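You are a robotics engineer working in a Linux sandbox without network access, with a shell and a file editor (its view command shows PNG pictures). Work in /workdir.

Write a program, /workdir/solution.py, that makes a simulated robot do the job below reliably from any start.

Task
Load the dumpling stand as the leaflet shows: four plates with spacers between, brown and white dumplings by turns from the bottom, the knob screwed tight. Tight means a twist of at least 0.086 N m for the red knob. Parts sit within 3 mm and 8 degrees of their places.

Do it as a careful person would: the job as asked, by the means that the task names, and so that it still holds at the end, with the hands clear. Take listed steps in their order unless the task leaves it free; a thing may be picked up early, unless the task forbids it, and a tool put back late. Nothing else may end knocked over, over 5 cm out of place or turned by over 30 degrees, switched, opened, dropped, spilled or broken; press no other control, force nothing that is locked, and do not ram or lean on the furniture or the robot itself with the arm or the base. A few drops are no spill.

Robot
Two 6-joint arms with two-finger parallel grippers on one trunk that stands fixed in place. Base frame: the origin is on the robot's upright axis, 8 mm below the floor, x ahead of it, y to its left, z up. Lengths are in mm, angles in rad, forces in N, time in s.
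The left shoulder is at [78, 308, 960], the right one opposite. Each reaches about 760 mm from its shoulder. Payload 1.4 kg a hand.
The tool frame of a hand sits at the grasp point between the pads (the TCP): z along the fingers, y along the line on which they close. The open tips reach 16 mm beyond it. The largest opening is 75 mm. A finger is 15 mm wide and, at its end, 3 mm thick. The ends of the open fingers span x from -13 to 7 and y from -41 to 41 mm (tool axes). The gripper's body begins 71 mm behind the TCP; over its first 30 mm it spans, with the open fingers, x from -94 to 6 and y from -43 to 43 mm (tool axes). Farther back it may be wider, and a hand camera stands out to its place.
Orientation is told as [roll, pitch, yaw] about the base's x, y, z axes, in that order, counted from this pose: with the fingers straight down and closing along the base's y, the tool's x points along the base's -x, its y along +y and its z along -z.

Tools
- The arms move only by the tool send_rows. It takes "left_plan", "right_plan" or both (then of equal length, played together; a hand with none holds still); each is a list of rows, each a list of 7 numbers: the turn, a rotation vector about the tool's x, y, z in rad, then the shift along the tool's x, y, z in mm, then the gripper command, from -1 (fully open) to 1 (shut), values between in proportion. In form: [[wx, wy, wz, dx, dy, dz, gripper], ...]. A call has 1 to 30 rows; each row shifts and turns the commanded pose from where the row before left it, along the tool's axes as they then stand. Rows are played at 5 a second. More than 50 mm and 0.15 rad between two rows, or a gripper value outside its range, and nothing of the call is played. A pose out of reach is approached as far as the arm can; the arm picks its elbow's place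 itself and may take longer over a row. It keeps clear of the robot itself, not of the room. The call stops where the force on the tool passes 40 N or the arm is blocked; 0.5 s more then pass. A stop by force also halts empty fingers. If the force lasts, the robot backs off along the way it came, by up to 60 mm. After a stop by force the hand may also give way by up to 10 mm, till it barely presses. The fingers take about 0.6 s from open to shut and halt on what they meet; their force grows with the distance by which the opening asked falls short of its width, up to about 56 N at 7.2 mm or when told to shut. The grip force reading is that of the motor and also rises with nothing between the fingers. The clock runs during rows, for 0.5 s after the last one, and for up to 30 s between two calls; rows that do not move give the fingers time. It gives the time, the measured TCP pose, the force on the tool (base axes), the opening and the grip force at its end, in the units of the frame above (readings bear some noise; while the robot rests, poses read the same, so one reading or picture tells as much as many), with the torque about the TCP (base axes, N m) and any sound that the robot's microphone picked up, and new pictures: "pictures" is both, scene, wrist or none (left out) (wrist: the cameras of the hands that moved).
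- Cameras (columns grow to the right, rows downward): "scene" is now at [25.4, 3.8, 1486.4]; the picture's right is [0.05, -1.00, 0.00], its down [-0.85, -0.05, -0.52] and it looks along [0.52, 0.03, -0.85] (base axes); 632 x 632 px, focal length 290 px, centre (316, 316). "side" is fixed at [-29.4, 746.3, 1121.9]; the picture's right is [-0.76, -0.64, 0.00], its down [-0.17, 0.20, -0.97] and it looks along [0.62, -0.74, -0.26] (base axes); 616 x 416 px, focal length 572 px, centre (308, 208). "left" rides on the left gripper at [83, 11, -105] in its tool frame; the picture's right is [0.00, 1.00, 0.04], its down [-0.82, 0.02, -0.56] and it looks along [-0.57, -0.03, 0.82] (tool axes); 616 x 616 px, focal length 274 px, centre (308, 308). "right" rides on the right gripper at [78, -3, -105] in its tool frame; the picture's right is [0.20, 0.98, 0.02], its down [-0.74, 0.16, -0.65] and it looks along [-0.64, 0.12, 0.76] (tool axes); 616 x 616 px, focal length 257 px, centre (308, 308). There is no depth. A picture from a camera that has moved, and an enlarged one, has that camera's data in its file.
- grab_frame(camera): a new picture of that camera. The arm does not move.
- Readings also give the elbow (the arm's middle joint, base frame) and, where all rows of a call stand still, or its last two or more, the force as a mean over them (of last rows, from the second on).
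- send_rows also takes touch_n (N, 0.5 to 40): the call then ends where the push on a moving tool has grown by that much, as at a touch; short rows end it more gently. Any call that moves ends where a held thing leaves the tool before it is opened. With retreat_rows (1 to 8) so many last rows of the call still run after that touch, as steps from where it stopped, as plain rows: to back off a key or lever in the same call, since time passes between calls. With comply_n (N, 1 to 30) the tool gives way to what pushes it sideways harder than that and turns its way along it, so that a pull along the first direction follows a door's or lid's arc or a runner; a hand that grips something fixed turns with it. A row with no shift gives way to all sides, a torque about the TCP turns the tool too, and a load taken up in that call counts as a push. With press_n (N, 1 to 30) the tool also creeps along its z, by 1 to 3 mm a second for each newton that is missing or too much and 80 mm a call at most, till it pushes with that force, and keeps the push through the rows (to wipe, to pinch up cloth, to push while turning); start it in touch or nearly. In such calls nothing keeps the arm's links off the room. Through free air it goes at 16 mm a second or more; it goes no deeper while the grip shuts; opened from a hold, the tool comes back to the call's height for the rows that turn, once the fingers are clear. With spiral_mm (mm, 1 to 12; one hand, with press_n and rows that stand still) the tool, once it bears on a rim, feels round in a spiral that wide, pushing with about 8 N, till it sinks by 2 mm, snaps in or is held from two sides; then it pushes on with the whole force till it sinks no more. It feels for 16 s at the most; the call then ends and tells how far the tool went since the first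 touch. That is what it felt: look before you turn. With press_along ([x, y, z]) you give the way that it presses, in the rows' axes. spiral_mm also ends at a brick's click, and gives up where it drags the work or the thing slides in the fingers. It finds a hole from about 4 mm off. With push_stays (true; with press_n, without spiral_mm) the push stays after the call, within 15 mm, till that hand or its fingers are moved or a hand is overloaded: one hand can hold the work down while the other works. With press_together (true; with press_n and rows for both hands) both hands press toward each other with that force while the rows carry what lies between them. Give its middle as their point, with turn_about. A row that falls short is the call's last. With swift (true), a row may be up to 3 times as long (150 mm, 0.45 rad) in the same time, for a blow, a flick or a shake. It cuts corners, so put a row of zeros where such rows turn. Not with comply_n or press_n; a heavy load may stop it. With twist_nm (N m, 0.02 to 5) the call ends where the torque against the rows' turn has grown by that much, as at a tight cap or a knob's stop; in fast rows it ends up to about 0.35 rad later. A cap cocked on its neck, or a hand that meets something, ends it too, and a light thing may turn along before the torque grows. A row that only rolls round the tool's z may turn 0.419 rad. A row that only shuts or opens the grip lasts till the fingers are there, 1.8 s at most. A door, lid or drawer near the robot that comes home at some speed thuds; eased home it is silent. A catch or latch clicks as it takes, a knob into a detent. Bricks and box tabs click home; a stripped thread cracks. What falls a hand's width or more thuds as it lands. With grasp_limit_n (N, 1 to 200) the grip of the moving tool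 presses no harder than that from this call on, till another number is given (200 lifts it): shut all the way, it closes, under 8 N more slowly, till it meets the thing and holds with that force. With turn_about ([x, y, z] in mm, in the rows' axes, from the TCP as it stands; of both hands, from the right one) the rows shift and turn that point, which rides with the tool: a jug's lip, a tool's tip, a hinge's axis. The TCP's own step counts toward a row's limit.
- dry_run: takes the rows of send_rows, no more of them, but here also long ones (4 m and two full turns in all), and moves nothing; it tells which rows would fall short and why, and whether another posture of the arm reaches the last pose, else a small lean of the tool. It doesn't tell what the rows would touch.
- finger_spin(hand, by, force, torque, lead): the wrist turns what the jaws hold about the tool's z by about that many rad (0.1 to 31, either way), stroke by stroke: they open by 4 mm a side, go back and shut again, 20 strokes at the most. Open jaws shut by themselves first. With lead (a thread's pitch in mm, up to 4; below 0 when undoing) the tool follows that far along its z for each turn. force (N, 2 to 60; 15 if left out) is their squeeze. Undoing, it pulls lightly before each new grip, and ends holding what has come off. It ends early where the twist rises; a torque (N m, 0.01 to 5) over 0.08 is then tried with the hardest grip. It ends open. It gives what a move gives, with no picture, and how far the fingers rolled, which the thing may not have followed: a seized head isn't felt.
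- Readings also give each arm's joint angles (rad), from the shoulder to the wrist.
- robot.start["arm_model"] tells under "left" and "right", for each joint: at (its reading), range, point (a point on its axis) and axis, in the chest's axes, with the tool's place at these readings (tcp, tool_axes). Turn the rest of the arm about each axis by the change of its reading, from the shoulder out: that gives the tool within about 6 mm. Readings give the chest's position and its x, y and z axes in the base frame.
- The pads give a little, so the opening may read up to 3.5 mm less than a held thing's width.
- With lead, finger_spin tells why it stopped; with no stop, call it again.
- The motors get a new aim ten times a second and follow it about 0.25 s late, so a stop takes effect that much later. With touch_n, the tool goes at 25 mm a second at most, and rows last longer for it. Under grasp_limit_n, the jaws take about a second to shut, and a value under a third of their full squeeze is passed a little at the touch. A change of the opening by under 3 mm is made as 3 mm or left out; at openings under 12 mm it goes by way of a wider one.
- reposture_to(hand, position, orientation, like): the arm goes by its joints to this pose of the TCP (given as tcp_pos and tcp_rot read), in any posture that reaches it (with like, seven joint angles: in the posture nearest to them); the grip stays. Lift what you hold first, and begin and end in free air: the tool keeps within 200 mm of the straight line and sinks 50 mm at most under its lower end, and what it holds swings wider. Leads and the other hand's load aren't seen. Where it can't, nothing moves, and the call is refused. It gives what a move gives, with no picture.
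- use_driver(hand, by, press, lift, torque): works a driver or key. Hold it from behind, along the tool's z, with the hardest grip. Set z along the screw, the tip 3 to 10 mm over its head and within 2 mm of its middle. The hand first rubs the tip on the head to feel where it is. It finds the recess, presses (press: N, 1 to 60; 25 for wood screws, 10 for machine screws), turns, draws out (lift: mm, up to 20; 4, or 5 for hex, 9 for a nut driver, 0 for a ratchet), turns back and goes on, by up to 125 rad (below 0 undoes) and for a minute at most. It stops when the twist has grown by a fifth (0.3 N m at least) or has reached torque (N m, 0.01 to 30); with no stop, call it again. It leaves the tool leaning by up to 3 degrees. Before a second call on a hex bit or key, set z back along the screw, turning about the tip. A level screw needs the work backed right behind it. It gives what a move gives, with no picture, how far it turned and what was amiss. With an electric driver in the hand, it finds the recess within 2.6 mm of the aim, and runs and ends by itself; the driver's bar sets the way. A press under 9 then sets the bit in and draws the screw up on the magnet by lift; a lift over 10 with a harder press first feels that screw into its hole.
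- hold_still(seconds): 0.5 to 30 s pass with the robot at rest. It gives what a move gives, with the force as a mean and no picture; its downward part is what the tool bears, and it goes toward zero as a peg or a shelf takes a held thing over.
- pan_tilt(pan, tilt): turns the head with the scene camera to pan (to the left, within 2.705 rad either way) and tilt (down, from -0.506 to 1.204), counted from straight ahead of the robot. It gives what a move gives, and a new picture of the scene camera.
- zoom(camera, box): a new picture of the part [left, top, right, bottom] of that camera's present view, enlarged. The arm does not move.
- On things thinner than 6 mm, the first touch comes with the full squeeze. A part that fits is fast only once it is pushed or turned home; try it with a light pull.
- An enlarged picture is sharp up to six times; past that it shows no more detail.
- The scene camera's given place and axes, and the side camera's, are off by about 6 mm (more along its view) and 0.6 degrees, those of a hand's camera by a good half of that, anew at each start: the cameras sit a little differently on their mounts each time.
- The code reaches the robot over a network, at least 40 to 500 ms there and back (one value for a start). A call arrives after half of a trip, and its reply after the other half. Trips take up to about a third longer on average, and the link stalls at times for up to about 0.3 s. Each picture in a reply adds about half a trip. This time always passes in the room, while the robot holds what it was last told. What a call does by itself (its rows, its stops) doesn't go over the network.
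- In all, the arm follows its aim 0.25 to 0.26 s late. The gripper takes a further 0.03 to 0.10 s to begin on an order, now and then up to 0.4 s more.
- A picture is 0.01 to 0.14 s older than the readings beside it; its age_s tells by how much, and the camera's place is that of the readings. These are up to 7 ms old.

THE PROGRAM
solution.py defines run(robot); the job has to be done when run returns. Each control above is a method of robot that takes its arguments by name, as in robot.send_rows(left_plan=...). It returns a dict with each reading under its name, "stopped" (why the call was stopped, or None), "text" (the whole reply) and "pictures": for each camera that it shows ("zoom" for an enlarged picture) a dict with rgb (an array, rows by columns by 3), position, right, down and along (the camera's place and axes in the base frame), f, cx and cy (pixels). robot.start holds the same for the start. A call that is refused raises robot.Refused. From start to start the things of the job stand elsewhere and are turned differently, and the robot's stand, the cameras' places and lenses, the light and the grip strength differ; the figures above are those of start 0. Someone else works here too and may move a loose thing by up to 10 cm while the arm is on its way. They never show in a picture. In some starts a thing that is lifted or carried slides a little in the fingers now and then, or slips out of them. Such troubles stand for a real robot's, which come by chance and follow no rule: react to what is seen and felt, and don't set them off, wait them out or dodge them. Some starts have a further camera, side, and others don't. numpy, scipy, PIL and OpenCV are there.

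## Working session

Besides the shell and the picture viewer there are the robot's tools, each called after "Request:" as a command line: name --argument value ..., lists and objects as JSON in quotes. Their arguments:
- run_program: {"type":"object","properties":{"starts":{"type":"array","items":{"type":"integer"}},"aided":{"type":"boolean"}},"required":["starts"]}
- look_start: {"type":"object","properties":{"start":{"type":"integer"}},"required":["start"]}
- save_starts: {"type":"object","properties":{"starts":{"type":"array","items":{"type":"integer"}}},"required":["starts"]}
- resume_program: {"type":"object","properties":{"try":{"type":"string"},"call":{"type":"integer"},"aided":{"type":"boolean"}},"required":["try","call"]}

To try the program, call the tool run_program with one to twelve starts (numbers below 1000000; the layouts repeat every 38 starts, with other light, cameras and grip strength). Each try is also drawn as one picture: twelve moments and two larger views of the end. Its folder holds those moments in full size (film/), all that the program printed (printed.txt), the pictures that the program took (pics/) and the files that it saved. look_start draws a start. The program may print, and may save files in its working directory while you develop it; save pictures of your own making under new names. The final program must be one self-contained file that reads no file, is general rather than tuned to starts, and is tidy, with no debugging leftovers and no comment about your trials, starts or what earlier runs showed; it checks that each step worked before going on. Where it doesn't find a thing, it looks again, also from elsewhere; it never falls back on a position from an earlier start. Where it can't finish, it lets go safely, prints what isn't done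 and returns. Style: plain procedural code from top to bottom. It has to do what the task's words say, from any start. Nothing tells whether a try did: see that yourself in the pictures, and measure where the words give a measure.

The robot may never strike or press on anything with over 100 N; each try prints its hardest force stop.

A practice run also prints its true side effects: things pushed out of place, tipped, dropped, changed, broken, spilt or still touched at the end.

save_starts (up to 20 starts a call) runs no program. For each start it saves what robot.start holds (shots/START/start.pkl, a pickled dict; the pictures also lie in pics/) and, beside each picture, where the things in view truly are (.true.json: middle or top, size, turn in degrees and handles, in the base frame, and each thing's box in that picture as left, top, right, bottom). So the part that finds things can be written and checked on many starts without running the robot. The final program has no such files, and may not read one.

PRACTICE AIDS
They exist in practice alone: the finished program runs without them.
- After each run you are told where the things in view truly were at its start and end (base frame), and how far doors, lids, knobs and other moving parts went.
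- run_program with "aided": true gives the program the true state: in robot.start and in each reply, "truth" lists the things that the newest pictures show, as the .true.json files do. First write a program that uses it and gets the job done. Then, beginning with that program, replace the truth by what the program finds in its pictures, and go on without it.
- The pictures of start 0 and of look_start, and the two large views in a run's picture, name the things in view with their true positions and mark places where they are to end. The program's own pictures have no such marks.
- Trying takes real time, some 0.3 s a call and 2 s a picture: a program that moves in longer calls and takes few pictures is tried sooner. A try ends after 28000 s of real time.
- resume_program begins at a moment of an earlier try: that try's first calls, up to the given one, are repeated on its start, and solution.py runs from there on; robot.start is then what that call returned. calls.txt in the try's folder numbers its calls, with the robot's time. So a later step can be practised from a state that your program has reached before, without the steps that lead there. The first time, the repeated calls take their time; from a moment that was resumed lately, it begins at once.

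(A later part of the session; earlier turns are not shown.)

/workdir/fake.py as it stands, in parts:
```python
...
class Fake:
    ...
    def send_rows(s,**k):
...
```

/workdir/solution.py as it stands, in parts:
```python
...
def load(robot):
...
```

```bash
cd /workdir && sed -n 1,480p src/5_task.py
```

```text
# ---------------------------------------------------------------- getting to know the scene

def park(robot, side):
    travel(robot, side, shift(230, 470 * SIDE[side], 1030) @ attitude(40 * DEG * SIDE[side], 15 * DEG))


def view(robot, side, point, distance, swing, tilt, other_at=()):
    """Brings an empty hand's camera to about that view of a point, clear of where the other hand is and will be."""
    around = surroundings(side, 75, other_at=[where(ARMS[OTHER[side]]), *other_at])
    options = []
    for far, aside, lean in itertools.product((0, 40, 80, 120, 160, -40), (0, -12, 12, -24, 24), (0, -10, 10, 20)):
        T = (shift(*point) @ attitude(radial(side, point) - SIDE[side] * (swing + aside) * DEG, (tilt + lean) * DEG)
             @ shift(.34 * (distance + far) - 83, 0, 105 - .94 * (distance + far)))
        options.append((3 * clearance(around, T, 30) - abs(far) / 4 - abs(aside) - lean ** 2 / 10, T))
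    ARMS[side]['grip'] = -1
    travel(robot, side, max(options, key=lambda option: option[0])[1])


def watch(robot, side, other_at=()):
    view(robot, side, on_rod(110 + 10 * len(tiers())), 350, 30, 42, other_at)


def doubt_stand(slack=2):
    """After a touch the stand may stand a little elsewhere, and its plates may have turned or tipped."""
    stand = MODEL['stand']
    T = where(stand)
    attach(stand, MODEL['board'], shift(*T[:2, 3], 0) @ turn(2, bearing(T[:3, 0])), [slack, slack, .7, .003, .003, .02])
    for plate in tiers():
        loosen(plate, [.3, .3, .15, .035, .035, .05] if plate is tiers()[-1] else [.1, .1, .05, .01, .01, .02])


def survey(robot):
    """Looks the table over with the arms aside, and finds every part that is not where it was."""
    stand = MODEL['stand']
    for side in SIDE:
        park(robot, side)
    regions = [np.array([450, y, 750]) for y in (0, 230, -230, 450, -450)]
    if 'home' in stand:
        regions[0] = on_rod(30)
    pictures = [snap(robot, 'scene', region, 540) for region in regions]
    if LOADED and match(pictures[0], tiers()[-1])[0] < .55:
        doubt_stand(10)
        steps = range(-110, 111, 22)
        seek(pictures[0], stand, [shift(x, y, 0) for x in steps for y in steps], [stand] + LOADED[-5:])
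        find_wells(pictures[0], tiers()[-1])
    for part in PARTS:
        part.update(seen=False, doubts=0)
    for picture in pictures:
        study(picture)
    for part in parts(state='loose'):
        if not confirmed(part):
            part['state'] = 'missing'
    if LOADED:
        stand['state'] = 'loose'
    find_missing(pictures)
    for side, region in zip(itertools.cycle(SIDE), regions[:1] + regions):
        if parts(state='missing') and not held(side):
            view(robot, side, region, 350, 0, 10)
            picture = snap(robot, side, region, 540)
            study(picture)
            find_missing([picture])
            park(robot, side)
    find_tray(pictures)
    if stand['state'] == 'missing':
        raise RuntimeError('the stand is nowhere to be seen')


def find_turn(picture, node, low, high):
    """Finds how far, between two angles, the stand or its top plate has turned. The plate may have tipped any way."""
    if node is MODEL['stand']:
        plates = tiers()[-2:]
        loosen(node, [0, 0, 0, 0, 0, .06])
    else:
        upright = shift(0, 0, node['pose'][2, 3]) @ turn(2, bearing(node['pose'][:3, 0]))
        plates = [attach(node, MODEL['stand'], upright, [.4, .4, .6, .04, .04, .06])]
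    moves = [turn(2, angle) for angle in np.linspace(low, high, int(abs(high - low) / (8 * DEG)) + 2)]
    seek(picture, node, moves, plates + [part for plate in plates for part in load_of(plate)])


def find_wells(picture, plate):
    """Finds anew where the wells of a plate on the rod are, and then which of them are the filled ones."""
    find_turn(picture, plate, -60 * DEG, 60 * DEG)
    fit(picture, plate)
    for part in load_of(plate):
        loosen(part, [1.5, 1.5, 0, 0, 0, 0])
    if load_of(plate):
        seek(picture, plate, [turn(2, k * 120 * DEG) for k in range(3)], load_of(plate))


def calibrate(robot):
    """Has each hand look at the parts from several postures, which shows up the errors of its arm and camera."""
    for side in SIDE:
        pictures = []
        for offset, distance, swing, tilt in (((-40, 60, 0), 330, 0, 25), ((-60, 280, 0), 250, -30, 20),
                                              ((-40, -80, 0), 250, -25, 35), ((0, 120, 0), 230, 35, 40)):
            view(robot, side, on_rod(0) + np.multiply(offset, (1, SIDE[side], 1)), distance, swing, tilt)
            pictures.append(snap(robot, side))
            study(pictures[-1])
        find_fingertips(pictures)
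        watch(robot, side)
        look(robot, [side])
    for part in parts(state='loose'):
        part['home'][:2] = middle(part)[:2]
        if part['doubts'] > 2:
            del part['home']


# ---------------------------------------------------------------- choosing grips

PAD = shift(-1, 0, -10)
GRIP_HEIGHT = {'stand': 188.5, 'plate': 22, 'spacer': 19.5, 'dumpling': 18, 'knob': 34}
GRIP_WIDTH = {'stand': 8, 'plate': 18, 'spacer': 18, 'dumpling': 33.5, 'knob': 31}
GRIP_FORCE = {'stand': 200, 'plate': 40, 'spacer': 25, 'dumpling': .75, 'knob': 30}
JAW_STEP, IDLE_NOISE, TOUCH_NOISE = 3, .085, .3
TILTS = {'stand': (55, 70, 85), 'plate': (54.5, 53, 50, 45, 30, 10, -20), 'spacer': (54.5, 53, 50, 45, 30, 10, -20),
         'dumpling': (45, 50, 40, 55, 30, 0, -20, -30), 'knob': (52, 57, 45, 30, 10, -20)}
SWINGS = np.arange(-100, 101, 10) * DEG


def heading_of(T):
    return bearing(T[:3, 1]) - np.pi / 2


def gripping(part, heading, tilt):
    """The tool pose that has a part between the pads, the fingertips 8.5 mm lower but off its floor."""
    T = sized(where(part))
    point = apply(T, [0, 0, GRIP_HEIGHT[part['kind']]])
    if lean_of(where(part)) > 25 * DEG and part['kind'] != 'knob':
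        point = middle(part) + [0, 0, 3]
    return shift(*point) @ shift(0, 0, 6 * (np.cos(tilt) + abs(np.sin(tilt))) - 8.5) @ attitude(heading, tilt) @ PAD


def resting(kind, point, heading, lean):
    """The pose of a part that rests on a point, upright or with a lean toward the heading."""
    T = turn(2, heading) @ turn(1, lean)
    if abs(lean) > 10 * DEG:
        corners = apply(sized(T), np.vstack([body['corners'] for body in SOLIDS[kind]]))
        T = shift(*-corners[:, :2].mean(0), -corners[:, 2].min()) @ T
    return shift(*point) @ T


def placing(kind, in_hand, point, heading, lean):
    """The tool pose that brings a held part to rest in that way."""
    return resting(kind, point, heading, lean) @ turn(2, -heading_of(inv(in_hand))) @ inv(in_hand)


def ease(around, poses, enough=10):
    """How good a set of poses is: by free room, by distance from the joints' limits and by a straight wrist."""
    room = min(clearance(around, T, enough) for T in poses)
    margin = min(joints_for(around['side'], T)[1] for T in poses)
    swing = wrap(heading_of(poses[0]) - radial(around['side'], poses[0][:3, 3]))
    score = room + 3 * min(room - 3, 0) + 15 * min(margin, .35) - 2 * swing ** 2
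    return score + RNG.normal(0, max(MODEL['troubles'] - 1, 0)) if room > 0 else -np.inf


def spot(point, lift=35, lean=0, headings=()):
    """A target: the point on which a part is to rest, from how high it comes down, how far it leans and which way."""
    return {'point': point, 'lift': lift, 'lean': lean * DEG, 'headings': headings}


def best_heading(side, part, in_hand, target):
    """The score and the heading with which a part so held is best lowered onto a target."""
    kind, point = part['kind'], target['point']
    ignore = [part] + (LOADED if kind == 'stand' else tiers() if point[2] > on_rod(COLLAR_TOP)[2] else [])
    around = surroundings(side, GRIP_WIDTH[kind] * MODEL['scale'] + 7, ignore=ignore, other_at=[])
    options = []
    for heading in target['headings'] or radial(side, point) + SWINGS:
        T = placing(kind, in_hand, point, heading, target['lean'])
        askew = wrap(bearing((T @ in_hand)[:3, 0]) - radial('right', point), 120 * DEG) * (kind == 'plate')
        options.append((ease(around, [T, raised(T, target['lift'])]) - 8 * abs(askew), heading))
    return max(options)


def best_grip(choices, targets):
    """The part, arm, heading, tilt and target that serve best, or None. What the tiers will hem in goes first."""
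    best, found = -np.inf, None
    for part, side in itertools.product(choices, SIDE):
        kind = part['kind']
        around = surroundings(side, GRIP_WIDTH[kind] * MODEL['scale'] + 12, ignore=[part] + tiers() * on_stand(part))
        tilts, headings = TILTS[kind], radial(side, middle(part)) + SWINGS
        if lean_of(where(part)) > 25 * DEG:
            tilts, headings = range(-55, 56, 10), bearing(where(part)[:3, 2]) + np.array([0, np.pi])
        across = max(0, -SIDE[side] * (middle(part) - on_rod(0))[1] - 80) / 5
        urgent = 1.5 * max(0, 105 - norm(middle(part) - on_rod(0)))
        for tilt in np.array(tilts) * DEG:
            picks = [(ease(around, [T, raised(T, 30)]) + urgent - across - 6 * (tilt < 35 * DEG), heading, T)
                     for heading in headings for T in [gripping(part, heading, tilt)]]
            for first, heading, T in sorted(picks, key=lambda pick: -pick[0])[:8 if kind == 'plate' else 2]:
                for target in targets if first + 15.3 > best else []:
                    score = first + best_heading(side, part, inv(T) @ where(part), target)[0]
                    if score > best:
                        best, found = score, (part, side, heading, tilt, target)
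    trace('plan', best, found)
    return found


def on_stand(part):
    return bool(norm((middle(part) - on_rod(0))[:2]) < RADIUS['plate'] and middle(part)[2] > on_rod(25)[2])


def room_at(point, newcomer):
    """The distance from a point on the board to the nearest other loose part, less the overhang of a loaded stand."""
    def overhang(part):
        kinds = part['kind'], newcomer['kind']
        return ('stand' in kinds) * (12 if 'plate' in kinds else 23)

    return min([norm(point[:2] - middle(part)[:2]) - RADIUS[part['kind']] - overhang(part)
                for part in parts(state='loose') if part is not newcomer] + [999])


def free_places(part):
    """The places that this part, or one as large, has left free, the nearest first."""
    homes = [apply(where(MODEL['board']), other['home']) for other in PARTS
             if 'home' in other and RADIUS[other['kind']] >= RADIUS[part['kind']]]
    homes = [home for home in homes if room_at(home, part) > .9 * RADIUS[part['kind']]]
    return sorted(homes, key=lambda home: norm(home - middle(part)) + abs(home[0] - 400))


def handy(part, T, target):
    """Whether the part could be brought to the target if it had that pose."""
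    pose = part['pose']
    part['pose'] = inv(where(part['on'])) @ T
    grip = best_grip([part], [target])
    part['pose'] = pose
    return bool(grip)


def stopover(choices, target):
    """A grip that stands a part up at a free place, or else lays it there, to go on to the target. Or None."""
    kind, detours = choices[0]['kind'], []
    for leans, part in itertools.product([[0]] + [[22, -22]] * (kind == 'dumpling'), choices):
        for point in free_places(part):
            grip = best_grip([part], [spot(point, lean=lean) for lean in leans])
            if grip and handy(part, shift(*point), target):
                return grip
    for part in choices * (kind != 'plate'):
        for point, heading in itertools.product(free_places(part)[:6], RNG.permutation(18) * 20 * DEG):
            grip = best_grip([part], [spot(point, 35, 90, [heading]), spot(point, 35, -90, [heading + np.pi])])
            poses = [resting(kind, point, heading + rolled * DEG, 90 * DEG) for rolled in (-15, 0, 15)]
            if grip and all(handy(part, T, target) for T in poses):
                return grip
            detours += [grip] if grip else []
    return detours[RNG.integers(len(detours))] if detours else None


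# ---------------------------------------------------------------- picking and placing

def forget(part):
    """Has a part looked for anew. At its old place only a hand's camera will be believed."""
    MODEL['vacant'].append(middle(part))
    part['state'] = 'missing'


def behold(robot, side, part):
    """Whether a part shows where it should: to a hand's camera or, if something is in the way, to the others."""
    part = tiers()[-1] if part is MODEL['stand'] and LOADED else part
    part['doubts'] = 0
    look(robot, [side])
    if not part['seen']:
        look(robot, [OTHER[side], 'scene'], middle(part), 300)
    return confirmed(part)


def squeezes(robot, side, count):
    """Readings of the grip force, one after the other."""
    yield ARMS[side]['squeeze']
    for _ in range(count - 1):
        yield take_readings(robot.hold_still(seconds=.5))[side + '_gripper_force']


def touching(robot, side):
    """Whether the fingers bear on anything: even the lightest touch makes the grip force read unsteadily."""
    odds = 0
    for reading in squeezes(robot, side, 20):
        odds += (reading / IDLE_NOISE) ** 2 / 2 - (reading / TOUCH_NOISE) ** 2 / 2 - np.log(TOUCH_NOISE / IDLE_NOISE)
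        if abs(odds) > 5:
            break
    trace('note', 'touch', ARMS[side]['gap'] - 34.5 * MODEL['scale'], odds)
    return odds > 0


def squeezing(robot, side, force):
    """Whether the grip force is above a value. The nearer it is, the more readings that takes."""
    excess = 0
    for reading in squeezes(robot, side, 24):
        excess += reading - force
        trace('reading', reading)
        if abs(excess) > 5 * TOUCH_NOISE:
            break
    trace('squeeze', ARMS[side]['gap'] - 34.5 * MODEL['scale'])
    return excess > 0


def pinch(robot, side, width):
    """Takes a soft part by one least step of the jaws. It begins just clear of the part, as else it would dent it."""
    arm = ARMS[side]
    rest = [arm['q'] + arm['sag']] * 3

    def ask(gap):
        arm['grip'] = 1 - gap / 37.5
        with contextlib.suppress(RuntimeError):
            send(robot, side, rest, grasp_limit_n=200)

    begin, force, tried = width + 3.8, GRIP_FORCE['dumpling'], False
    for _ in range(9):
        ask(begin + JAW_STEP)
        ask(arm['gap'] - .72 * JAW_STEP)
        if touching(robot, side):
            begin, force = arm['gap'] + 1, force * (.75 if tried else 1)
        else:
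            begin, tried = arm['gap'] - .9, True
            ask(arm['gap'] - .72 * JAW_STEP)
            if squeezing(robot, side, force):
                return True
    return False


def clamp(robot, side, kind):
    """Shuts the fingers on a hard part, a second time if a stop has halted them. Gives whether they hold it."""
    arm, width = ARMS[side], GRIP_WIDTH[kind] * MODEL['scale']
    for _ in range(2):
        set_fingers(robot, side, 0, GRIP_FORCE[kind])
        trace('note', 'gap', arm['gap'], width, arm['squeeze'])
        if arm['gap'] < width + 3 or arm['squeeze'] > 1:
            return .7 * width < arm['gap'] < width + 3
        set_fingers(robot, side, max(width + 15, arm['gap'] + 4))
    return False


def pick(robot, part, side, heading, tilt):
    arm, kind = ARMS[side], part['kind']
    width = GRIP_WIDTH[kind] * MODEL['scale']
    arm['grip'] = 1 - (width + 15) / 37.5
    T = gripping(part, heading, tilt)
    out = (way_out(surroundings(side, width + 15, ignore=[part]), T) - T)[:3, 3]

    def goal(share):
        return shift(*share * out) @ gripping(part, heading, tilt)

    travel(robot, side, goal(1))
    loosen(part, np.r_[2 * norm(where(part)[:2, :3], axis=0), 0, 0, .03])
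    if not behold(robot, side, part):
        forget(part)
        raise RuntimeError(f'the {kind} is not where it was')
    lean = lean_of(where(part))
    if kind == 'dumpling' and find_axis(snap(robot, side, middle(part), 200), part):
        if not behold(robot, side, part) or max(lean, lean_of(where(part))) > 25 * DEG:
            raise RuntimeError('the dumpling does not lie as it seemed to')
    if MODEL['troubles'] < 2 and any(other['doubts'] > 1.5 for other in parts(state='loose')):
        raise RuntimeError('something has been moved')
    glide(robot, side, goal(.45))
    settle(robot, side, goal(.45), 2, 3)
    glide(robot, side, raised(goal(0), 3), 4)
    behold(robot, side, part)
    settle(robot, side, goal(0), .9, .7)
    if not (pinch(robot, side, width) if kind == 'dumpling' else clamp(robot, side, kind)):
        raise RuntimeError(f'the fingers did not get hold of the {kind}')
    in_hand = inv(where(arm)) @ where(part)
    in_hand = shift(0, -apply(sized(in_hand), [0, 0, GRIP_HEIGHT[kind]])[1], 0) @ in_hand
    attach(part, arm, in_hand, [1, 1, .7, .03, .03, .05]).update(state='held', side=side)
    glide(robot, side, raised(where(arm), 30))
    if kind == 'dumpling' and not touching(robot, side):
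        raise RuntimeError('the dumpling has slipped out')
    if LOADED and on_stand(part):
        doubt_stand()
        find_turn(snap(robot, OTHER[side], middle(tiers()[-1]), 200), tiers()[-1], -30 * DEG, 30 * DEG)
    picture = snap(robot, side)
    if kind == 'plate':
        seek(picture, part, [turn(2, angle * DEG) for angle in range(-24, 25, 6)], [part])
    study(picture)


def rest_on(part, parent):
    attach(part, parent, inv(where(parent)) @ where(part), [1.5, 1.5, 2, .04, .04, .05])['state'] = 'loose'


def let_go(robot, side, rest=None):
    """Opens the fingers a little and draws them off."""
    set_fingers(robot, side, ARMS[side]['gap'] + 9, rest=rest)
    back_off(robot, side)


def back_off(robot, side):
    arm = ARMS[side]
    glide(robot, side, way_out(surroundings(side, arm['gap'], held(side)), where(arm)))


def stand_confirmed():
    bases = [MODEL['stand']] + tiers()[-1:]
    return any(map(confirmed, bases)) and all(base['doubts'] < 1.5 for base in bases)


def sight(robot, side, part, point, width):
    """Measures a held part, which may have slid in the fingers, against the stand."""
    for slack, first in ((1, side), (3, OTHER[side]), (6, side)):
        loosen(part, slack * np.array([.7, .7, 1, .025, .025, .025]))
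        look(robot, [first, OTHER[first]], point, width)
        covered = part['kind'] == 'dumpling' and not part['doubts']
        if (confirmed(part) or covered) and stand_confirmed():
            return
        doubt_stand(2 * slack)
    raise RuntimeError(f"the held {part['kind']} or the stand is not where it should be")


def set_down(robot, side, part, target):
    """Puts the held part down on the board."""
    heading = best_heading(side, part, part['pose'], target)[1]
    goal = placing(part['kind'], part['pose'], target['point'], heading, target['lean'])
    travel(robot, side, raised(goal, 35))
    loosen(part, [1, 1, 1, .03, .03, .03])
    look(robot, [side])
    goal = placing(part['kind'], part['pose'], target['point'], heading, target['lean'])
    glide(robot, side, raised(goal, 8), 4)
    settle(robot, side, raised(goal, 3), 3, 1)
    dip(robot, side, 4)
    rest_on(part, MODEL['board'])
    let_go(robot, side)
    MODEL['vacant'].clear()
    if target['lean']:
        part['state'] = 'missing'


def set_aside(robot, choices, target):
    """Moves one of the parts to where it can be gripped better."""
    grip = stopover(choices, target)
    if not grip:
        for part in choices:
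            forget(part)
        raise RuntimeError(f"no {choices[0]['kind']} can be reached")
    pick(robot, *grip[:4])
    set_down(robot, grip[1], grip[0], grip[4])
    survey(robot)


def make_room(robot):
    """Moves the stand, as little as will do, if it is out of an arm's reach or hemmed in."""
    stand = MODEL['stand']

    def fits(point, spare):
        far = max(norm(point[:2] - where(arm['on'])[:2, 3]) for arm in ARMS.values())
        rim = norm(MODEL['tray'][:, :2] - point[:2], axis=1).min(initial=999)
        return (far < 668 - spare and point[0] < stand['home'][0] + 40 - spare
                and room_at(point, stand) > 58 + spare and (rim > 62 or spare <= 0))

    leeway = max(0, 22 - 5 * MODEL['troubles']) if LOADED or parts(state='held') else 0
    if not (fits(on_rod(0), -leeway) or any(map(on_stand, parts(state='loose')))):
        for part in parts(state='held'):
            put_back(robot, part)
            survey(robot)
        steps = sorted(itertools.product(range(-160, 101, 5), range(-120, 121, 5), [0]), key=norm)
        points = (on_rod(0) + step for spare in (10, 3) for step in steps if fits(on_rod(0) + step, spare))
        grip = best_grip([stand], [spot(point) for point in itertools.islice(points, 1)])
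        if grip:
            pick(robot, *grip[:4])
            set_down(robot, grip[1], stand, grip[4])
            inspect(robot, 5)


def unload(part, state):
    """Counts a dumpling as not yet set in."""
    part['on']['redone'] += 1
    part['state'] = state
    LOADED[:] = [other for other in LOADED if other is not part]


def inspect(robot, slack=2):
    """Looks at the stand with both hands, and checks what its top plate carries."""
    for side in sorted(SIDE, key=lambda side: norm(where(ARMS[side])[:2, 3] - on_rod(0)[:2])):
        watch(robot, side)
    doubt_stand(slack)
    for part in LOADED[-5:]:
        loosen(part, np.array([.5, .5, 0, 0, 0, 0]) * (part['kind'] == 'dumpling'))
    look(robot, SIDE, on_rod(95), 260)
    for plate in (tiers() + threaded('plate'))[-1:]:
        for side in SIDE:
            if not plate['seen'] or any(part['doubts'] > 1 for part in load_of(plate)):
                find_wells(snap(robot, side, middle(plate), 200), plate)
                look(robot, SIDE, on_rod(95), 260)
```

```bash
cd /workdir && sed -n 481,970p src/5_task.py
```

```text
        for part in load_of(plate):
            if confirmed(plate) and part['doubts'] > 2 and not part['seen']:
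                unload(part, 'missing')
                raise RuntimeError('a dumpling has left its well')


def fetch(robot, kind, colour, target):
    """Gets such a part into a hand so that it can go to the target. Gives arm, part, and heading and lean."""
    for _ in range(5):
        for part in parts(state='held'):
            options = []
            for lean in target['lean'] + np.array([0, .03, -.03]):
                score, heading = best_heading(part['side'], part, part['pose'], dict(target, lean=lean))
                options.append((score - 100 * abs(lean), heading, lean))
            score, *hold = max(options)
            trace('note', 'hold', score, np.degrees(hold), 'tilt', 180 - lean_of(part['pose']) / DEG)
            if score > -np.inf:
                T = placing(kind, part['pose'], target['point'], *hold)
                watch(robot, OTHER[part['side']], [raised(T, up) for up in np.linspace(0, target['lift'] + 20, 4)])
                return part['side'], part, hold
            put_back(robot, part)
            survey(robot)
        choices = parts(kind=kind, colour=colour, state='loose')
        choices = [part for part in choices if on_stand(part)] or choices
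        if not choices:
            raise RuntimeError(f'no further {colour} {kind} is to be seen')
        for side in SIDE:
            watch(robot, side)
            anchor(robot, side)
        grip = best_grip(choices, [target])
        if grip:
            pick(robot, *grip[:4])
        else:
            set_aside(robot, choices, target)
    raise RuntimeError(f'no {kind} can be brought to the stand')


def put_back(robot, part):
    targets = [spot(point, lean=lean) for point in free_places(part)[:4] for lean in (0, 90, -90)]
    set_down(robot, part['side'], part, max(targets, key=lambda target: best_heading(
        part['side'], part, part['pose'], target)[0] - 30 * abs(target['lean'])))


# ---------------------------------------------------------------- loading the stand

CREEP = 2.5 * DEG  # a plate is dragged clockwise by about this much when the part above it is turned


def level(part):
    return apply(inv(sized(where(MODEL['stand']))), where(part)[:3, 3])[2]


def over_rod(part):
    return part['kind'] != 'stand' and norm(where(part)[:3, 3] - on_rod(level(part))) < 6


def stack_height():
    return COLLAR_TOP + sum(HEIGHT[part['kind']] for part in LOADED if part['kind'] in ('plate', 'spacer'))


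def drop_on_rod(part):
    """Notes that a part which has left the fingers on the rod should have slid down to its seat."""
    knob = part['kind'] == 'knob'
    turned = bearing((inv(where(MODEL['stand'])) @ where(part))[:3, 0])
    seat = shift(0, 0, (ROD_TOP - 8 if knob else stack_height()) * MODEL['scale']) @ turn(2, turned)
    attach(part, MODEL['stand'], seat, [.4, .4, 1 + knob, .02, .02, .08]).update(state='loose', doubts=0)


def left_on_rod(robot, kind):
    """The part that an interrupted step has already got onto the rod, or None."""
    for part in threaded(kind):
        inspect(robot)
        if not part['seen']:
            part['state'] = 'missing'
            raise RuntimeError(f'the {kind} is not on the rod')
        return part
    return None


def start_on_rod(robot, side, part, hold):
    """Brings the held part's hole over the rod's tip, and feels that it goes on."""
    def goal(height):
        return placing(part['kind'], part['pose'], on_rod(ROD_TOP + height), *hold)

    travel(robot, side, goal(22))
    sight(robot, side, part, on_rod(130), 280)
    for _ in range(5):
        settle(robot, side, goal(8), .9, 2)
        sight(robot, side, part, on_rod(ROD_TOP), 170)
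        settle(robot, side, goal(6), .5, 2)
        dip(robot, side, level(part) - ROD_TOP + 14.5)
        trace('note', 'dip', level(part) - ROD_TOP, (where(part)[:3, 3] - on_rod(ROD_TOP))[:2])
        if level(part) < ROD_TOP - (5 if part['kind'] == 'knob' else 8) and over_rod(part):
            return
        dip(robot, side, -16)
        doubt_stand()
    raise RuntimeError(f"the {part['kind']} does not go onto the rod")


def lower_on_rod(robot, side, part, hold, height):
    """Guides the held part down the rod, lifting and centring it where it catches. Gives whether it got there."""
    def goal(at):
        return placing(part['kind'], part['pose'], on_rod(at), *hold)

    for _ in range(5):
        first = max(min(level(part), THREAD_END) - 12, height + 1)
        for stage in np.linspace(first, height + 1, int((first - height) / 32) + 2):
            glide(robot, side, goal(stage), 3)
            if level(part) > min(stage + 12, THREAD_END - 3):
                break
        trace('note', 'lowered', level(part) - height, 'CAUGHT' * bool(level(part) > height + 7), level(part))
        if level(part) < height + 7:
            return True
        settle(robot, side, goal(level(part) + 5), .9, 2, 4)
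        doubt_stand()
        sight(robot, side, part, middle(part), 260)
    return False


def thread(robot, kind, colour):
    """Lowers a plate or a spacer down the rod."""
    height = stack_height()
    side, part, hold = fetch(robot, kind, colour, spot(on_rod(height), ROD_TOP + 22 - height, -1))
    start_on_rod(robot, side, part, hold)
    lowered = lower_on_rod(robot, side, part, hold, height)
    drop_on_rod(part)
    let_go(robot, side)
    inspect(robot)
    trace('note', 'placed', part['seen'], part['pose'][:2, 3], level(part) - height, lean_of(part['pose']) / DEG)
    if part['doubts'] > .5 or not (part['seen'] or lowered):
        raise RuntimeError(f'the {kind} does not sit on the stand')
    return part


def well_point(plate, index):
    return apply(sized(where(plate)) @ WELLS[index], [0, 0, WELL_FLOOR])


def off_place(part):
    """How far a part on the stand is from the middle of its well, or else from the rod."""
    places = [MODEL['scale'] * well[:2, 3] for well in WELLS] if part['kind'] == 'dumpling' else [0]
    return min(norm(part['pose'][:2, 3] - place) for place in places)


def well_angle(plate, index):
    """Where a well lies round the rod, counted from the side that faces the right arm."""
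    return wrap(bearing(well_point(plate, index) - where(plate)[:3, 3]) - radial('right', on_rod(0)) - np.pi)


def poking(plate, angle, swing, tilt):
    """The right tool's pose that has its shut fingertips on the floor of a well at that angle."""
    toward = radial('right', on_rod(0))
    point = apply(shift(*where(plate)[:3, 3]) @ sized(turn(2, toward + angle)), [-WELL_RING - 5, 0, WELL_FLOOR])
    return shift(*point) @ attitude(toward + swing, tilt) @ shift(-6, 0, -15)


def plan_sweep(plate, sweep):
    """The swing and tilt of the hand for each angle of a sweep, changing gently and clear of rod and parts."""
    around = surroundings('right', 0, ignore=LOADED, other_at=[])
    holds = np.array(list(itertools.product(range(-48, 49, 6), range(40, 56, 3)))) * DEG
    change = (((holds - holds[:, None]) / [14 * DEG, 8 * DEG]) ** 2).sum(2)
    costs, plans = np.zeros(len(holds)), [[]] * len(holds)
    for angle in sweep:
        room = np.array([clearance(around, raised(poking(plate, angle, *hold), 2)) for hold in holds])
        plans = [plans[before] + [hold] for before, hold in zip((costs + change).argmin(1), holds)]
        costs = (costs + change).min(1) + np.exp(np.minimum(10 - room, 40) / 2.5) + .3 * holds[:, 0] ** 2
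    return np.array(plans[costs.argmin()])


def turn_plate(robot, plate, index, goal):
    """Turns the top plate with the right hand's shut fingertips in an empty well."""
    angle = well_angle(plate, index)
    sweep = np.linspace(*sorted([angle, goal]), int(abs(goal - angle) / (8 * DEG)) + 2)
    holds = plan_sweep(plate, sweep)

    def pose(at, height=0):
        return raised(poking(plate, at, *(np.interp(at, sweep, column) for column in holds.T)), height)

    watch(robot, 'left', [pose(at, height) for at in sweep for height in (0, 50)])
    ARMS['right']['grip'] = 1
    travel(robot, 'right', pose(angle, 40))
    look(robot, SIDE, middle(plate), 200)
    if not plate['seen']:
        raise RuntimeError('the top plate is not where it was')
    glide(robot, 'right', pose(angle, 5), 5)
    settle(robot, 'right', pose(angle, 2), 2, 1.2)
    trace('note', 'drag', [round(min(clearance(surroundings('right', 0, ignore=LOADED), pose(a, h)) for a in np.linspace(angle, goal, 10))) for h in (2, 45)], (holds.T / DEG).round().astype(int).tolist())
    for _ in range(6):
        left = np.clip(goal - well_angle(plate, index), -70 * DEG, 70 * DEG)
        trace('note', 'turn left', left / DEG, 'slip', (angle - well_angle(plate, index)) / DEG)
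        if abs(left) < 2 * DEG or abs(angle - well_angle(plate, index)) > 25 * DEG:
            break
        arc = np.linspace(angle, angle + left, int(abs(left) / (3 * DEG)) + 3)
        follow(robot, 'right', [pose(at) for at in np.r_[angle, angle, arc]], learn=0, push=.8)
        angle += left
        doubt_stand()
        picture = snap(robot, 'left', middle(plate), 200)
        find_turn(picture, plate, 0, left)
        study(picture)
    glide(robot, 'right', raised(where(ARMS['right']), 45))
    for part in load_of(plate):
        loosen(part, [1.2, 1.2, 0, 0, 0, 0])
    inspect(robot)
    if not plate['seen']:
        raise RuntimeError('the top plate did not turn as it should')


def take_back(robot, plate, part, empty):
    """Turns a dumpling that has to be set in anew into reach, by an empty well. Gives its well."""
    if abs(well_angle(plate, part['well'])) > 90 * DEG:
        turn_plate(robot, plate, empty, -np.sign(well_angle(plate, empty)) * 60 * DEG)
    unload(part, 'loose')
    return part['well']


def present_well(robot, plate):
    """Turns the next well into reach; before the last dumpling, in line with the wells below."""
    empty = {0, 1, 2} - {part['well'] for part in load_of(plate)}
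    for _ in range(4):
        in_line = -60 * DEG + wrap(well_angle(tiers()[0], 0) + CREEP + 60 * DEG, 120 * DEG) * (len(tiers()) > 1)
        goal, allowed = np.clip(in_line, -72 * DEG, -48 * DEG), 10 * DEG
        if len(empty) == 1:
            goal = min(in_line + 120 * DEG * (in_line < -45 * DEG), 75 * DEG)
            allowed = (2.5 if len(tiers()) > 1 else 10) * DEG
        index = min(empty, key=lambda i: abs(well_angle(plate, i) - .3 * goal))
        if any(map(on_stand, parts(state='loose') + parts(kind='knob', state='placed'))):
            break
        for part in load_of(plate):
            if off_place(part) > 2.1 + .3 * plate['redone']:
                trace('note', 'CREPT', off_place(part))
                return take_back(robot, plate, part, index)
        if abs(well_angle(plate, index) - goal) < allowed:
            break
        turn_plate(robot, plate, index, goal)
    return index


def lower_into_well(robot, side, part, hold, index):
    plate = tiers()[-1]

    def goal(height):
        return placing(part['kind'], part['pose'], well_point(plate, index) + [0, 0, height], *hold)

    travel(robot, side, goal(35))
    sight(robot, side, part, well_point(plate, index), 200)
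    glide(robot, side, goal(6), 4)
    sight(robot, side, part, well_point(plate, index), 200)
    for allowed in (.7, .8, 1, 1.2):
        settle(robot, side, goal(1.8), .5, .9)
        rest = ease_off(robot, side)
        sight(robot, side, part, well_point(plate, index), 200)
        trace('note', 'hover', (goal(1.8) - where(ARMS[side]))[:3, 3])
        if plate['seen'] and norm((goal(1.8) - where(ARMS[side]))[:3, 3] * [1, 1, .4]) < allowed:
            break
    rest_on(part, plate)
    part['pose'] = shift(*part['pose'][:2, 3], WELL_FLOOR)
    let_go(robot, side, rest)


def set_in(robot, kind, colour):
    """Sets a dumpling into a well of the top plate, and anew if it is not in the middle."""
    plate = tiers()[-1]
    index = plate['next'] = plate['next'] if parts(state='held') else present_well(robot, plate)
    for allowed in (1.4, 1.7, 2):
        side, part, hold = fetch(robot, kind, colour, spot(well_point(plate, index)))
        lower_into_well(robot, side, part, hold, index)
        inspect(robot)
        find_axis(snap(robot, side, middle(part), 200), part)
        trace('note', 'placed', part['seen'], off_place(part), part['pose'][2, 3], lean_of(part['pose']) / DEG, 'REDO' * bool(off_place(part) > allowed))
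        if not part['seen'] or lean_of(part['pose']) > 6 * DEG:
            break
        if off_place(part) < allowed + .1 * MODEL['troubles']:
            part['well'] = index
            return part
    raise RuntimeError('the dumpling does not sit in the middle of its well')


# ---------------------------------------------------------------- the knob

TIGHT = .086
MOST_TURNS = 12


def set_knob(robot, kind, colour):
    side, knob, hold = fetch(robot, kind, colour, spot(on_rod(ROD_TOP - 8)))
    start_on_rod(robot, side, knob, hold)
    drop_on_rod(knob)
    let_go(robot, side)
    inspect(robot)
    trace('note', 'placed', knob['seen'], knob['pose'][:3, 3], level(knob), lean_of(knob['pose']) / DEG)
    if not knob['seen']:
        raise RuntimeError('the knob does not sit on the rod')
    return knob


def plan_strokes(knob):
    """The arm, the tilt and the run of headings that turn the knob farthest clockwise in one stroke."""
    options = []
    for side, tilt in itertools.product(SIDE, np.arange(50, 76, 5) * DEG):
        around = surroundings(side, 60, ignore=[knob, MODEL['stand']], other_at=[])
        headings = radial(side, on_rod(0)) + np.arange(65, -66, -5) * DEG
        poses = [gripping(knob, heading, tilt) for heading in headings]
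        free = [clearance(around, T) > 8 and margin > .15 and agility(q) > .36
                for T in poses for q, margin in [joints_for(side, T)]]
        for usable, group in itertools.groupby(zip(free, headings), key=lambda pair: pair[0]):
            stroke = [heading for _, heading in group]
            options.append((usable * len(stroke) - tilt, side, tilt, stroke))
    return max(options)[1:]


def turn_knob(robot, side, knob, path, push):
    """Turns the gripped knob under a push. Gives the angle by which the stand turned along, and the twist read."""
    before = bearing(where(tiers()[-2])[:3, 0])
    reply = follow(robot, side, path, learn=0, push=push)
    doubt_stand()
    loosen(MODEL['stand'], [0, 0, 0, .01, .01, 0])
    loosen(knob, [.2, .2, .5, .005, .005, 0])
    picture = snap(robot, OTHER[side], on_rod(130), 280)
    find_turn(picture, MODEL['stand'], 0, wrap(heading_of(path[-1]) - heading_of(path[0])))
    study(picture)
    along = wrap(before - bearing(where(tiers()[-2])[:3, 0]))
    trace('note', 'knob turned', heading_of(path[-1]) / DEG, 'along', along / DEG, 'level', level(knob), 'lean', lean_of(where(MODEL['stand'])) / DEG, 'M', reply[side + '_moment'])
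    return along, reply[side + '_moment'][2]


def grip_knob(robot, side, knob, heading, tilt):
    """Opens the fingers round the knob, swings them to a heading and shuts them."""
    set_fingers(robot, side, 60)
    swing = np.linspace(heading + wrap(heading_of(where(ARMS[side])) - heading), heading, 22)
    follow(robot, side, [gripping(knob, h, tilt) for h in swing])
    anchor(robot, side)
    doubt_stand()
    look(robot, SIDE, on_rod(130), 280)
    if not knob['seen']:
        raise RuntimeError('the knob is no longer on the rod')
    settle(robot, side, gripping(knob, heading, tilt), .9, 1.5)
    if not clamp(robot, side, 'knob'):
        raise RuntimeError('the fingers did not get hold of the knob')


def screw_down(robot, knob):
    """Screws the knob down until the twist drags the pressed-down stand along. Gives that twist."""
    side, tilt, stroke = plan_strokes(knob)
    swing = stroke[0] - stroke[-1]
    trace('note', 'strokes', side, tilt / DEG, np.degrees(stroke)[[0, -1]])
    watch(robot, OTHER[side], [gripping(knob, heading, tilt) for heading in stroke[::2]])
    travel(robot, side, raised(gripping(knob, stroke[0], tilt), 20) @ shift(0, 0, -25))
    glide(robot, side, gripping(knob, stroke[0], tilt))
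    dragged = firm = 0
    for n in range(int(MOST_TURNS * 2 * np.pi / swing)):
        grip_knob(robot, side, knob, stroke[0], tilt)
        trace('step', 20, n)
        path = [gripping(knob, heading, tilt) for heading in stroke]
        piece, push = (3, 7) if level(knob) < stack_height() + 1.6 else (13, 3)
        for first in range(0, len(path) - 1, piece):
            along, twist = turn_knob(robot, side, knob, path[first:first + piece + 1], push)
            flat = lean_of(where(MODEL['stand'])) < .7 * DEG
            dragged += along * (along > 2 * DEG and (flat or twist > 1.5 * TIGHT))
            firm = firm * (twist > TIGHT) + (twist > 2 * TIGHT) + (twist > 3 * TIGHT and dragged > 10 * DEG)
            if dragged > 5 * DEG and level(knob) > stack_height() + 3:
                grip_knob(robot, side, knob, stroke[-1], tilt)
                turn_knob(robot, side, knob, [gripping(knob, heading, tilt) for heading in stroke[:-21:-1]], 0)
                raise RuntimeError('the knob jams above its seat')
            if firm > 1 and (min(along, dragged) > 3 * DEG or twist > 4.5 * TIGHT) or dragged > 25 * DEG:
                let_go(robot, side)
                return twist
    raise RuntimeError('the knob does not come tight')


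# ---------------------------------------------------------------- the job

STEPS = [step for colour in ('brown', 'white', 'brown', 'white')
         for step in [('plate', 'steel')] + [('dumpling', colour)] * 3 + [('spacer', 'black')]]
STEPS[-1] = ('knob', 'red')
TRIES = 8


def free_hands(robot):
    """Feels what the hands still hold, lets go of what is on the rod, and draws back from what is near."""
    for side, arm in ARMS.items():
        anchor(robot, side)
        for part in held(side):
            lost = not (touching(robot, side) if part['kind'] == 'dumpling' else clamp(robot, side, part['kind']))
            if over_rod(part) and MODEL['stand']['doubts'] < 1.5 and (lost or level(part) < ROD_TOP - 3):
                drop_on_rod(part)
            elif lost:
                rest_on(part, MODEL['board'])
                part['state'] = 'missing'
        if arm['gap'] < 40 and not held(side):
            set_fingers(robot, side, arm['gap'] + 9)
        if clearance(surroundings(side, arm['gap']), where(arm)) < 15:
            back_off(robot, side)


def recover(robot):
    free_hands(robot)
    if MODEL['stand']['state'] == 'held':
        put_back(robot, MODEL['stand'])
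    doubt_stand()
    survey(robot)


def persist(robot, action):
    """Does a step. After a mishap it frees the hands, looks where everything is, and does it again."""
    for troubles in range(TRIES):
        MODEL['troubles'] = troubles
        trace('step', len(LOADED), *(steps_left()[0] if action is add_part else []))
        try:
            if troubles or any(part['doubts'] > 2 for part in parts(state='loose')):
                recover(robot)
            return action(robot)
        except (RuntimeError, ValueError, robot.Refused) as trouble:
            trace('note', 'TROUBLE', trouble, '' if isinstance(trouble, RuntimeError) else traceback.format_exc())
            reason = str(trouble)
    raise RuntimeError(reason)


def steps_left():
    steps = list(STEPS)
    for part in LOADED:
        steps.remove((part['kind'], part['colour']))
    return steps


def add_part(robot):
    kind, colour = steps_left()[0]
    make_room(robot)
    if kind == 'dumpling':
        part = set_in(robot, kind, colour)
    elif kind == 'knob':
        part = left_on_rod(robot, kind) or set_knob(robot, kind, colour)
        part['twist'] = screw_down(robot, part)
    else:
        part = left_on_rod(robot, kind) or thread(robot, kind, colour)
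    part['state'] = 'placed'
    LOADED.append(part)
    MODEL['vacant'].clear()


def check_top(robot):
    """Looks the loaded stand over, and takes back a top dumpling that has crept off its place and is in reach."""
    plate = tiers()[-1]
    for part in parts(kind='dumpling', state='placed'):
        loosen(part, np.array([1, 1, 0, 0, 0, 0]) * (1.5 if part['on'] is plate else .7))
    inspect(robot)
    for part in load_of(plate):
        trace('note', 'top', nm(part), part['seen'], off_place(part))
        crept = part['seen'] and off_place(part) > 2.1 + .15 * plate['redone']
        if crept and not steps_left() and best_grip([part], [spot(well_point(plate, part['well']))]):
            unload(part, 'loose')


def load(robot):
    while steps_left():
        persist(robot, add_part)
        if not steps_left():
            persist(robot, check_top)
    for part in LOADED:
        trace('note', 'final', nm(part), part['seen'], part['doubts'], off_place(part), lean_of(where(part)) / DEG)
        if part['doubts'] > 2 or off_place(part) > 3:
            print(f"Not sure: a {part['colour']} {part['kind']} may be out of its place.")
    print(f"The stand is loaded: parts within {max(map(off_place, LOADED)):.1f} mm and "
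          f"{max(lean_of(where(part)) for part in LOADED) / DEG:.0f} degrees, "
          f"knob twisted with {parts(kind='knob')[0]['twist']:.2f} N m.")


def withdraw(robot):
    """Puts down what is held and takes the hands clear."""
    free_hands(robot)
    for part in parts(state='held'):
        put_back(robot, part)
    for side in SIDE:
        park(robot, side)


def run(robot):
    build_model(robot.start)
    picture = take_readings(robot.pan_tilt(pan=0, tilt=1))['pictures']['scene']
    attach(CAMERAS['scene'], None, read_camera(picture), [5, 5, 8, .01, .01, .01])
    try:
        persist(robot, survey)
        persist(robot, calibrate)
        load(robot)
    except RuntimeError as trouble:
        undone = ', '.join(f'{colour} {kind}' for kind, colour in steps_left())
        print(f"Stopped, as {trouble}. Not done: {undone or 'the last check'}.")
    try:
        withdraw(robot)
    except (RuntimeError, ValueError, robot.Refused) as trouble:
        print(f'The hands may not be clear: {trouble}.')
```

```bash
cd /workdir && cp solution.py final_v12.py && cp -r src src_v12b && cd runs/068_start29/pics && ls | grep -E '^19[0-9][0-9]' | grep png | tr '\n' ' ' && python3 -c "
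import cv2,numpy as np,json
ims=[cv2.imread(f'{n}_left.png')[::-1,::-1] for n in (1960,1964,1970)]
cv2.imwrite('/tmp/a.png',np.hstack(ims))
for n in (1960,1964,1970): print(json.load(open(f'{n}_left.json')))
"; cd ..; awk '{print $4}' calls.txt | sed -n 1500,2003p | uniq -c | awk '{printf "%s%s ", $1, substr($2,1,1)}'
```

```text
1903_right.png 1904_zoom.png 1907_right.png 1937_right.png 1939_zoom.png 1940_zoom.png 1942_zoom.png 1943_zoom.png 1949_zoom.png 1950_zoom.png 1958_zoom.png 1959_zoom.png 1963_zoom.png 1964_zoom.png 1965_zoom.png 1969_right.png 1970_zoom.png 1973_right.png 3z 1s 2z 5s 1z 1s 1z 1s 1z 1s 1z 1s 1z 1s 1z 2s 2z 2r 1s 1g 1z 3s 1g 4s 5h 1s 5h 2s 15h 1s 17h 1s 1g 1s 2z 1s 2z 3s 2z 4s 2z 3s 3z 2r 1s 1g 4s 1g 7s 1g 1s 2z 2s 2z 9s 2z 2r 1s 1g 3s 1g 4s 1g 1s 2z 3s 2z 8s 2z 2r 1s 1g 1z 3s 1g 7s 4h 1s 2h 2s 4h 1s 14h 1s 1g 1s 2z 1s 2z 4s 2z 3s 3z 1s 2z 3s 1z 1s 1z 1s 1z 2s 2z 2r 1s 1g 1z 2s 1g 6s 8h 1s 5h 2s 5h 1s 9h 1s 1g 1s 2z 1s 2z 9s 4z 3s 2z 3s 3z 2r 1s 1g 1z 2s 1g 6s 4h 1s 4h 2s 5h 1s 5h 1s 1g 1s 2z 1s 2z 5s 2z 7s 2z 3s 3z 2r 1s 1g 1z 2s 1g 3s 5h 1s 5h 2s 7h 1s 6h 1s 1z 1g 2z 1s 2z 5s 2z 3s 3z 2r 1s 1g 3s 1g 5s 1g 1s 1r 3s 1r 3s 1r 3s 1r 3s 1r 3s 1r 3s 1r 3s 1r 3s [ WARN:0@0.022] global loadsave.cpp:275 findDecoder imread_('1960_left.png'): can't open/read file: check file path/integrity
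Traceback (most recent call last):
  File "<string>", line 3, in <module>
    ims=[cv2.imread(f'{n}_left.png')[::-1,::-1] for n in (1960,1964,1970)]
         ~~~~~~~~~~~~~~~~~~~~~~~~~~~^^^^^^^^^^^
TypeError: 'NoneType' object is not subscriptable
```

View /tmp/a.png

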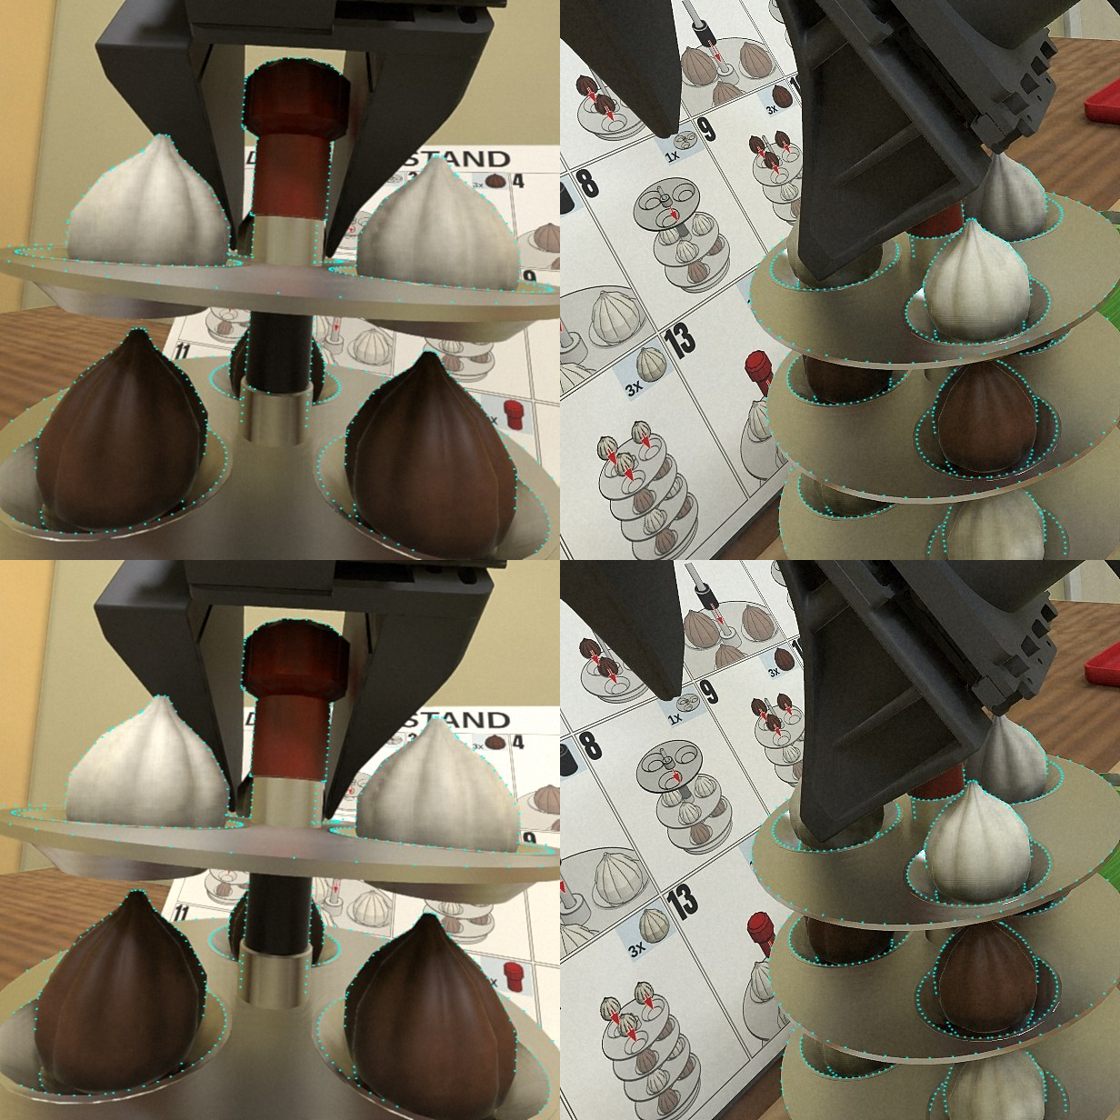

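```bash
cd /workdir/runs/068_start29/pics && ls | grep png | sort -n | tail -8 | tr '\n' ' '; python3 -c "
import cv2,numpy as np,json,glob
fs=sorted(glob.glob('*.png'),key=lambda s:int(s.split('_')[0]))[-3:]
ims=[cv2.resize(cv2.imread(f)[::-1,::-1],(616,616)) for f in fs]
cv2.imwrite('/tmp/s29.png',np.hstack(ims))
for f in fs: print(f,json.load(open(f[:-3]+'json')))
"
```

```text
2018_zoom.png 2019_zoom.png 2023_zoom.png 2024_zoom.png 2025_zoom.png 2029_left.png 2033_left.png 2039_left.png 2029_left.png {'position': [279.0, 296.8, 833.1], 'right': [0.8367, 0.5368, 0.1085], 'down': [-0.049, -0.1239, 0.9911], 'along': [0.5455, -0.8346, -0.0773], 'f': 299.1, 'cx': 308.0, 'cy': 308.0, 'age_s': 0.037}
2033_left.png {'position': [296.8, 273.7, 788.6], 'right': [0.8383, 0.5349, 0.1061], 'down': [-0.0468, -0.1233, 0.9912], 'along': [0.5433, -0.8359, -0.0784], 'f': 299.1, 'cx': 308.0, 'cy': 308.0, 'age_s': 0.042}
2039_left.png {'position': [295.8, 276.3, 815.0], 'right': [0.8341, 0.5421, 0.1022], 'down': [-0.0398, -0.1255, 0.9913], 'along': [0.5502, -0.8309, -0.0831], 'f': 299.1, 'cx': 308.0, 'cy': 308.0, 'age_s': 0.031}
```

View /tmp/s29.png

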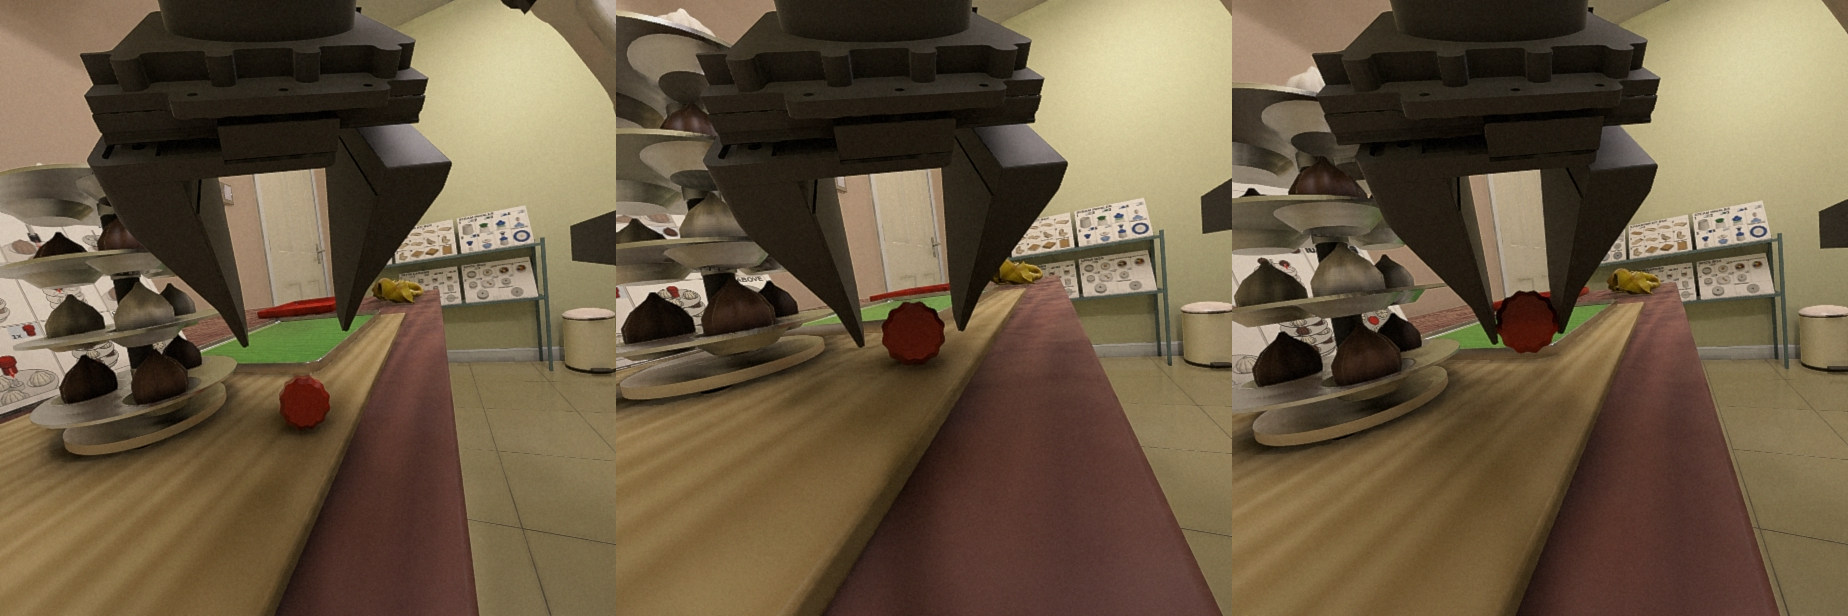

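```bash
cd /workdir && cat > solution.py <<'E'
def run(robot):
    print(robot.start['text'])
    r = robot.send_rows(left_plan=[[0,0,0,0,0,0,1]])
    print(r['text'])
E
```

```text
(no output)
```

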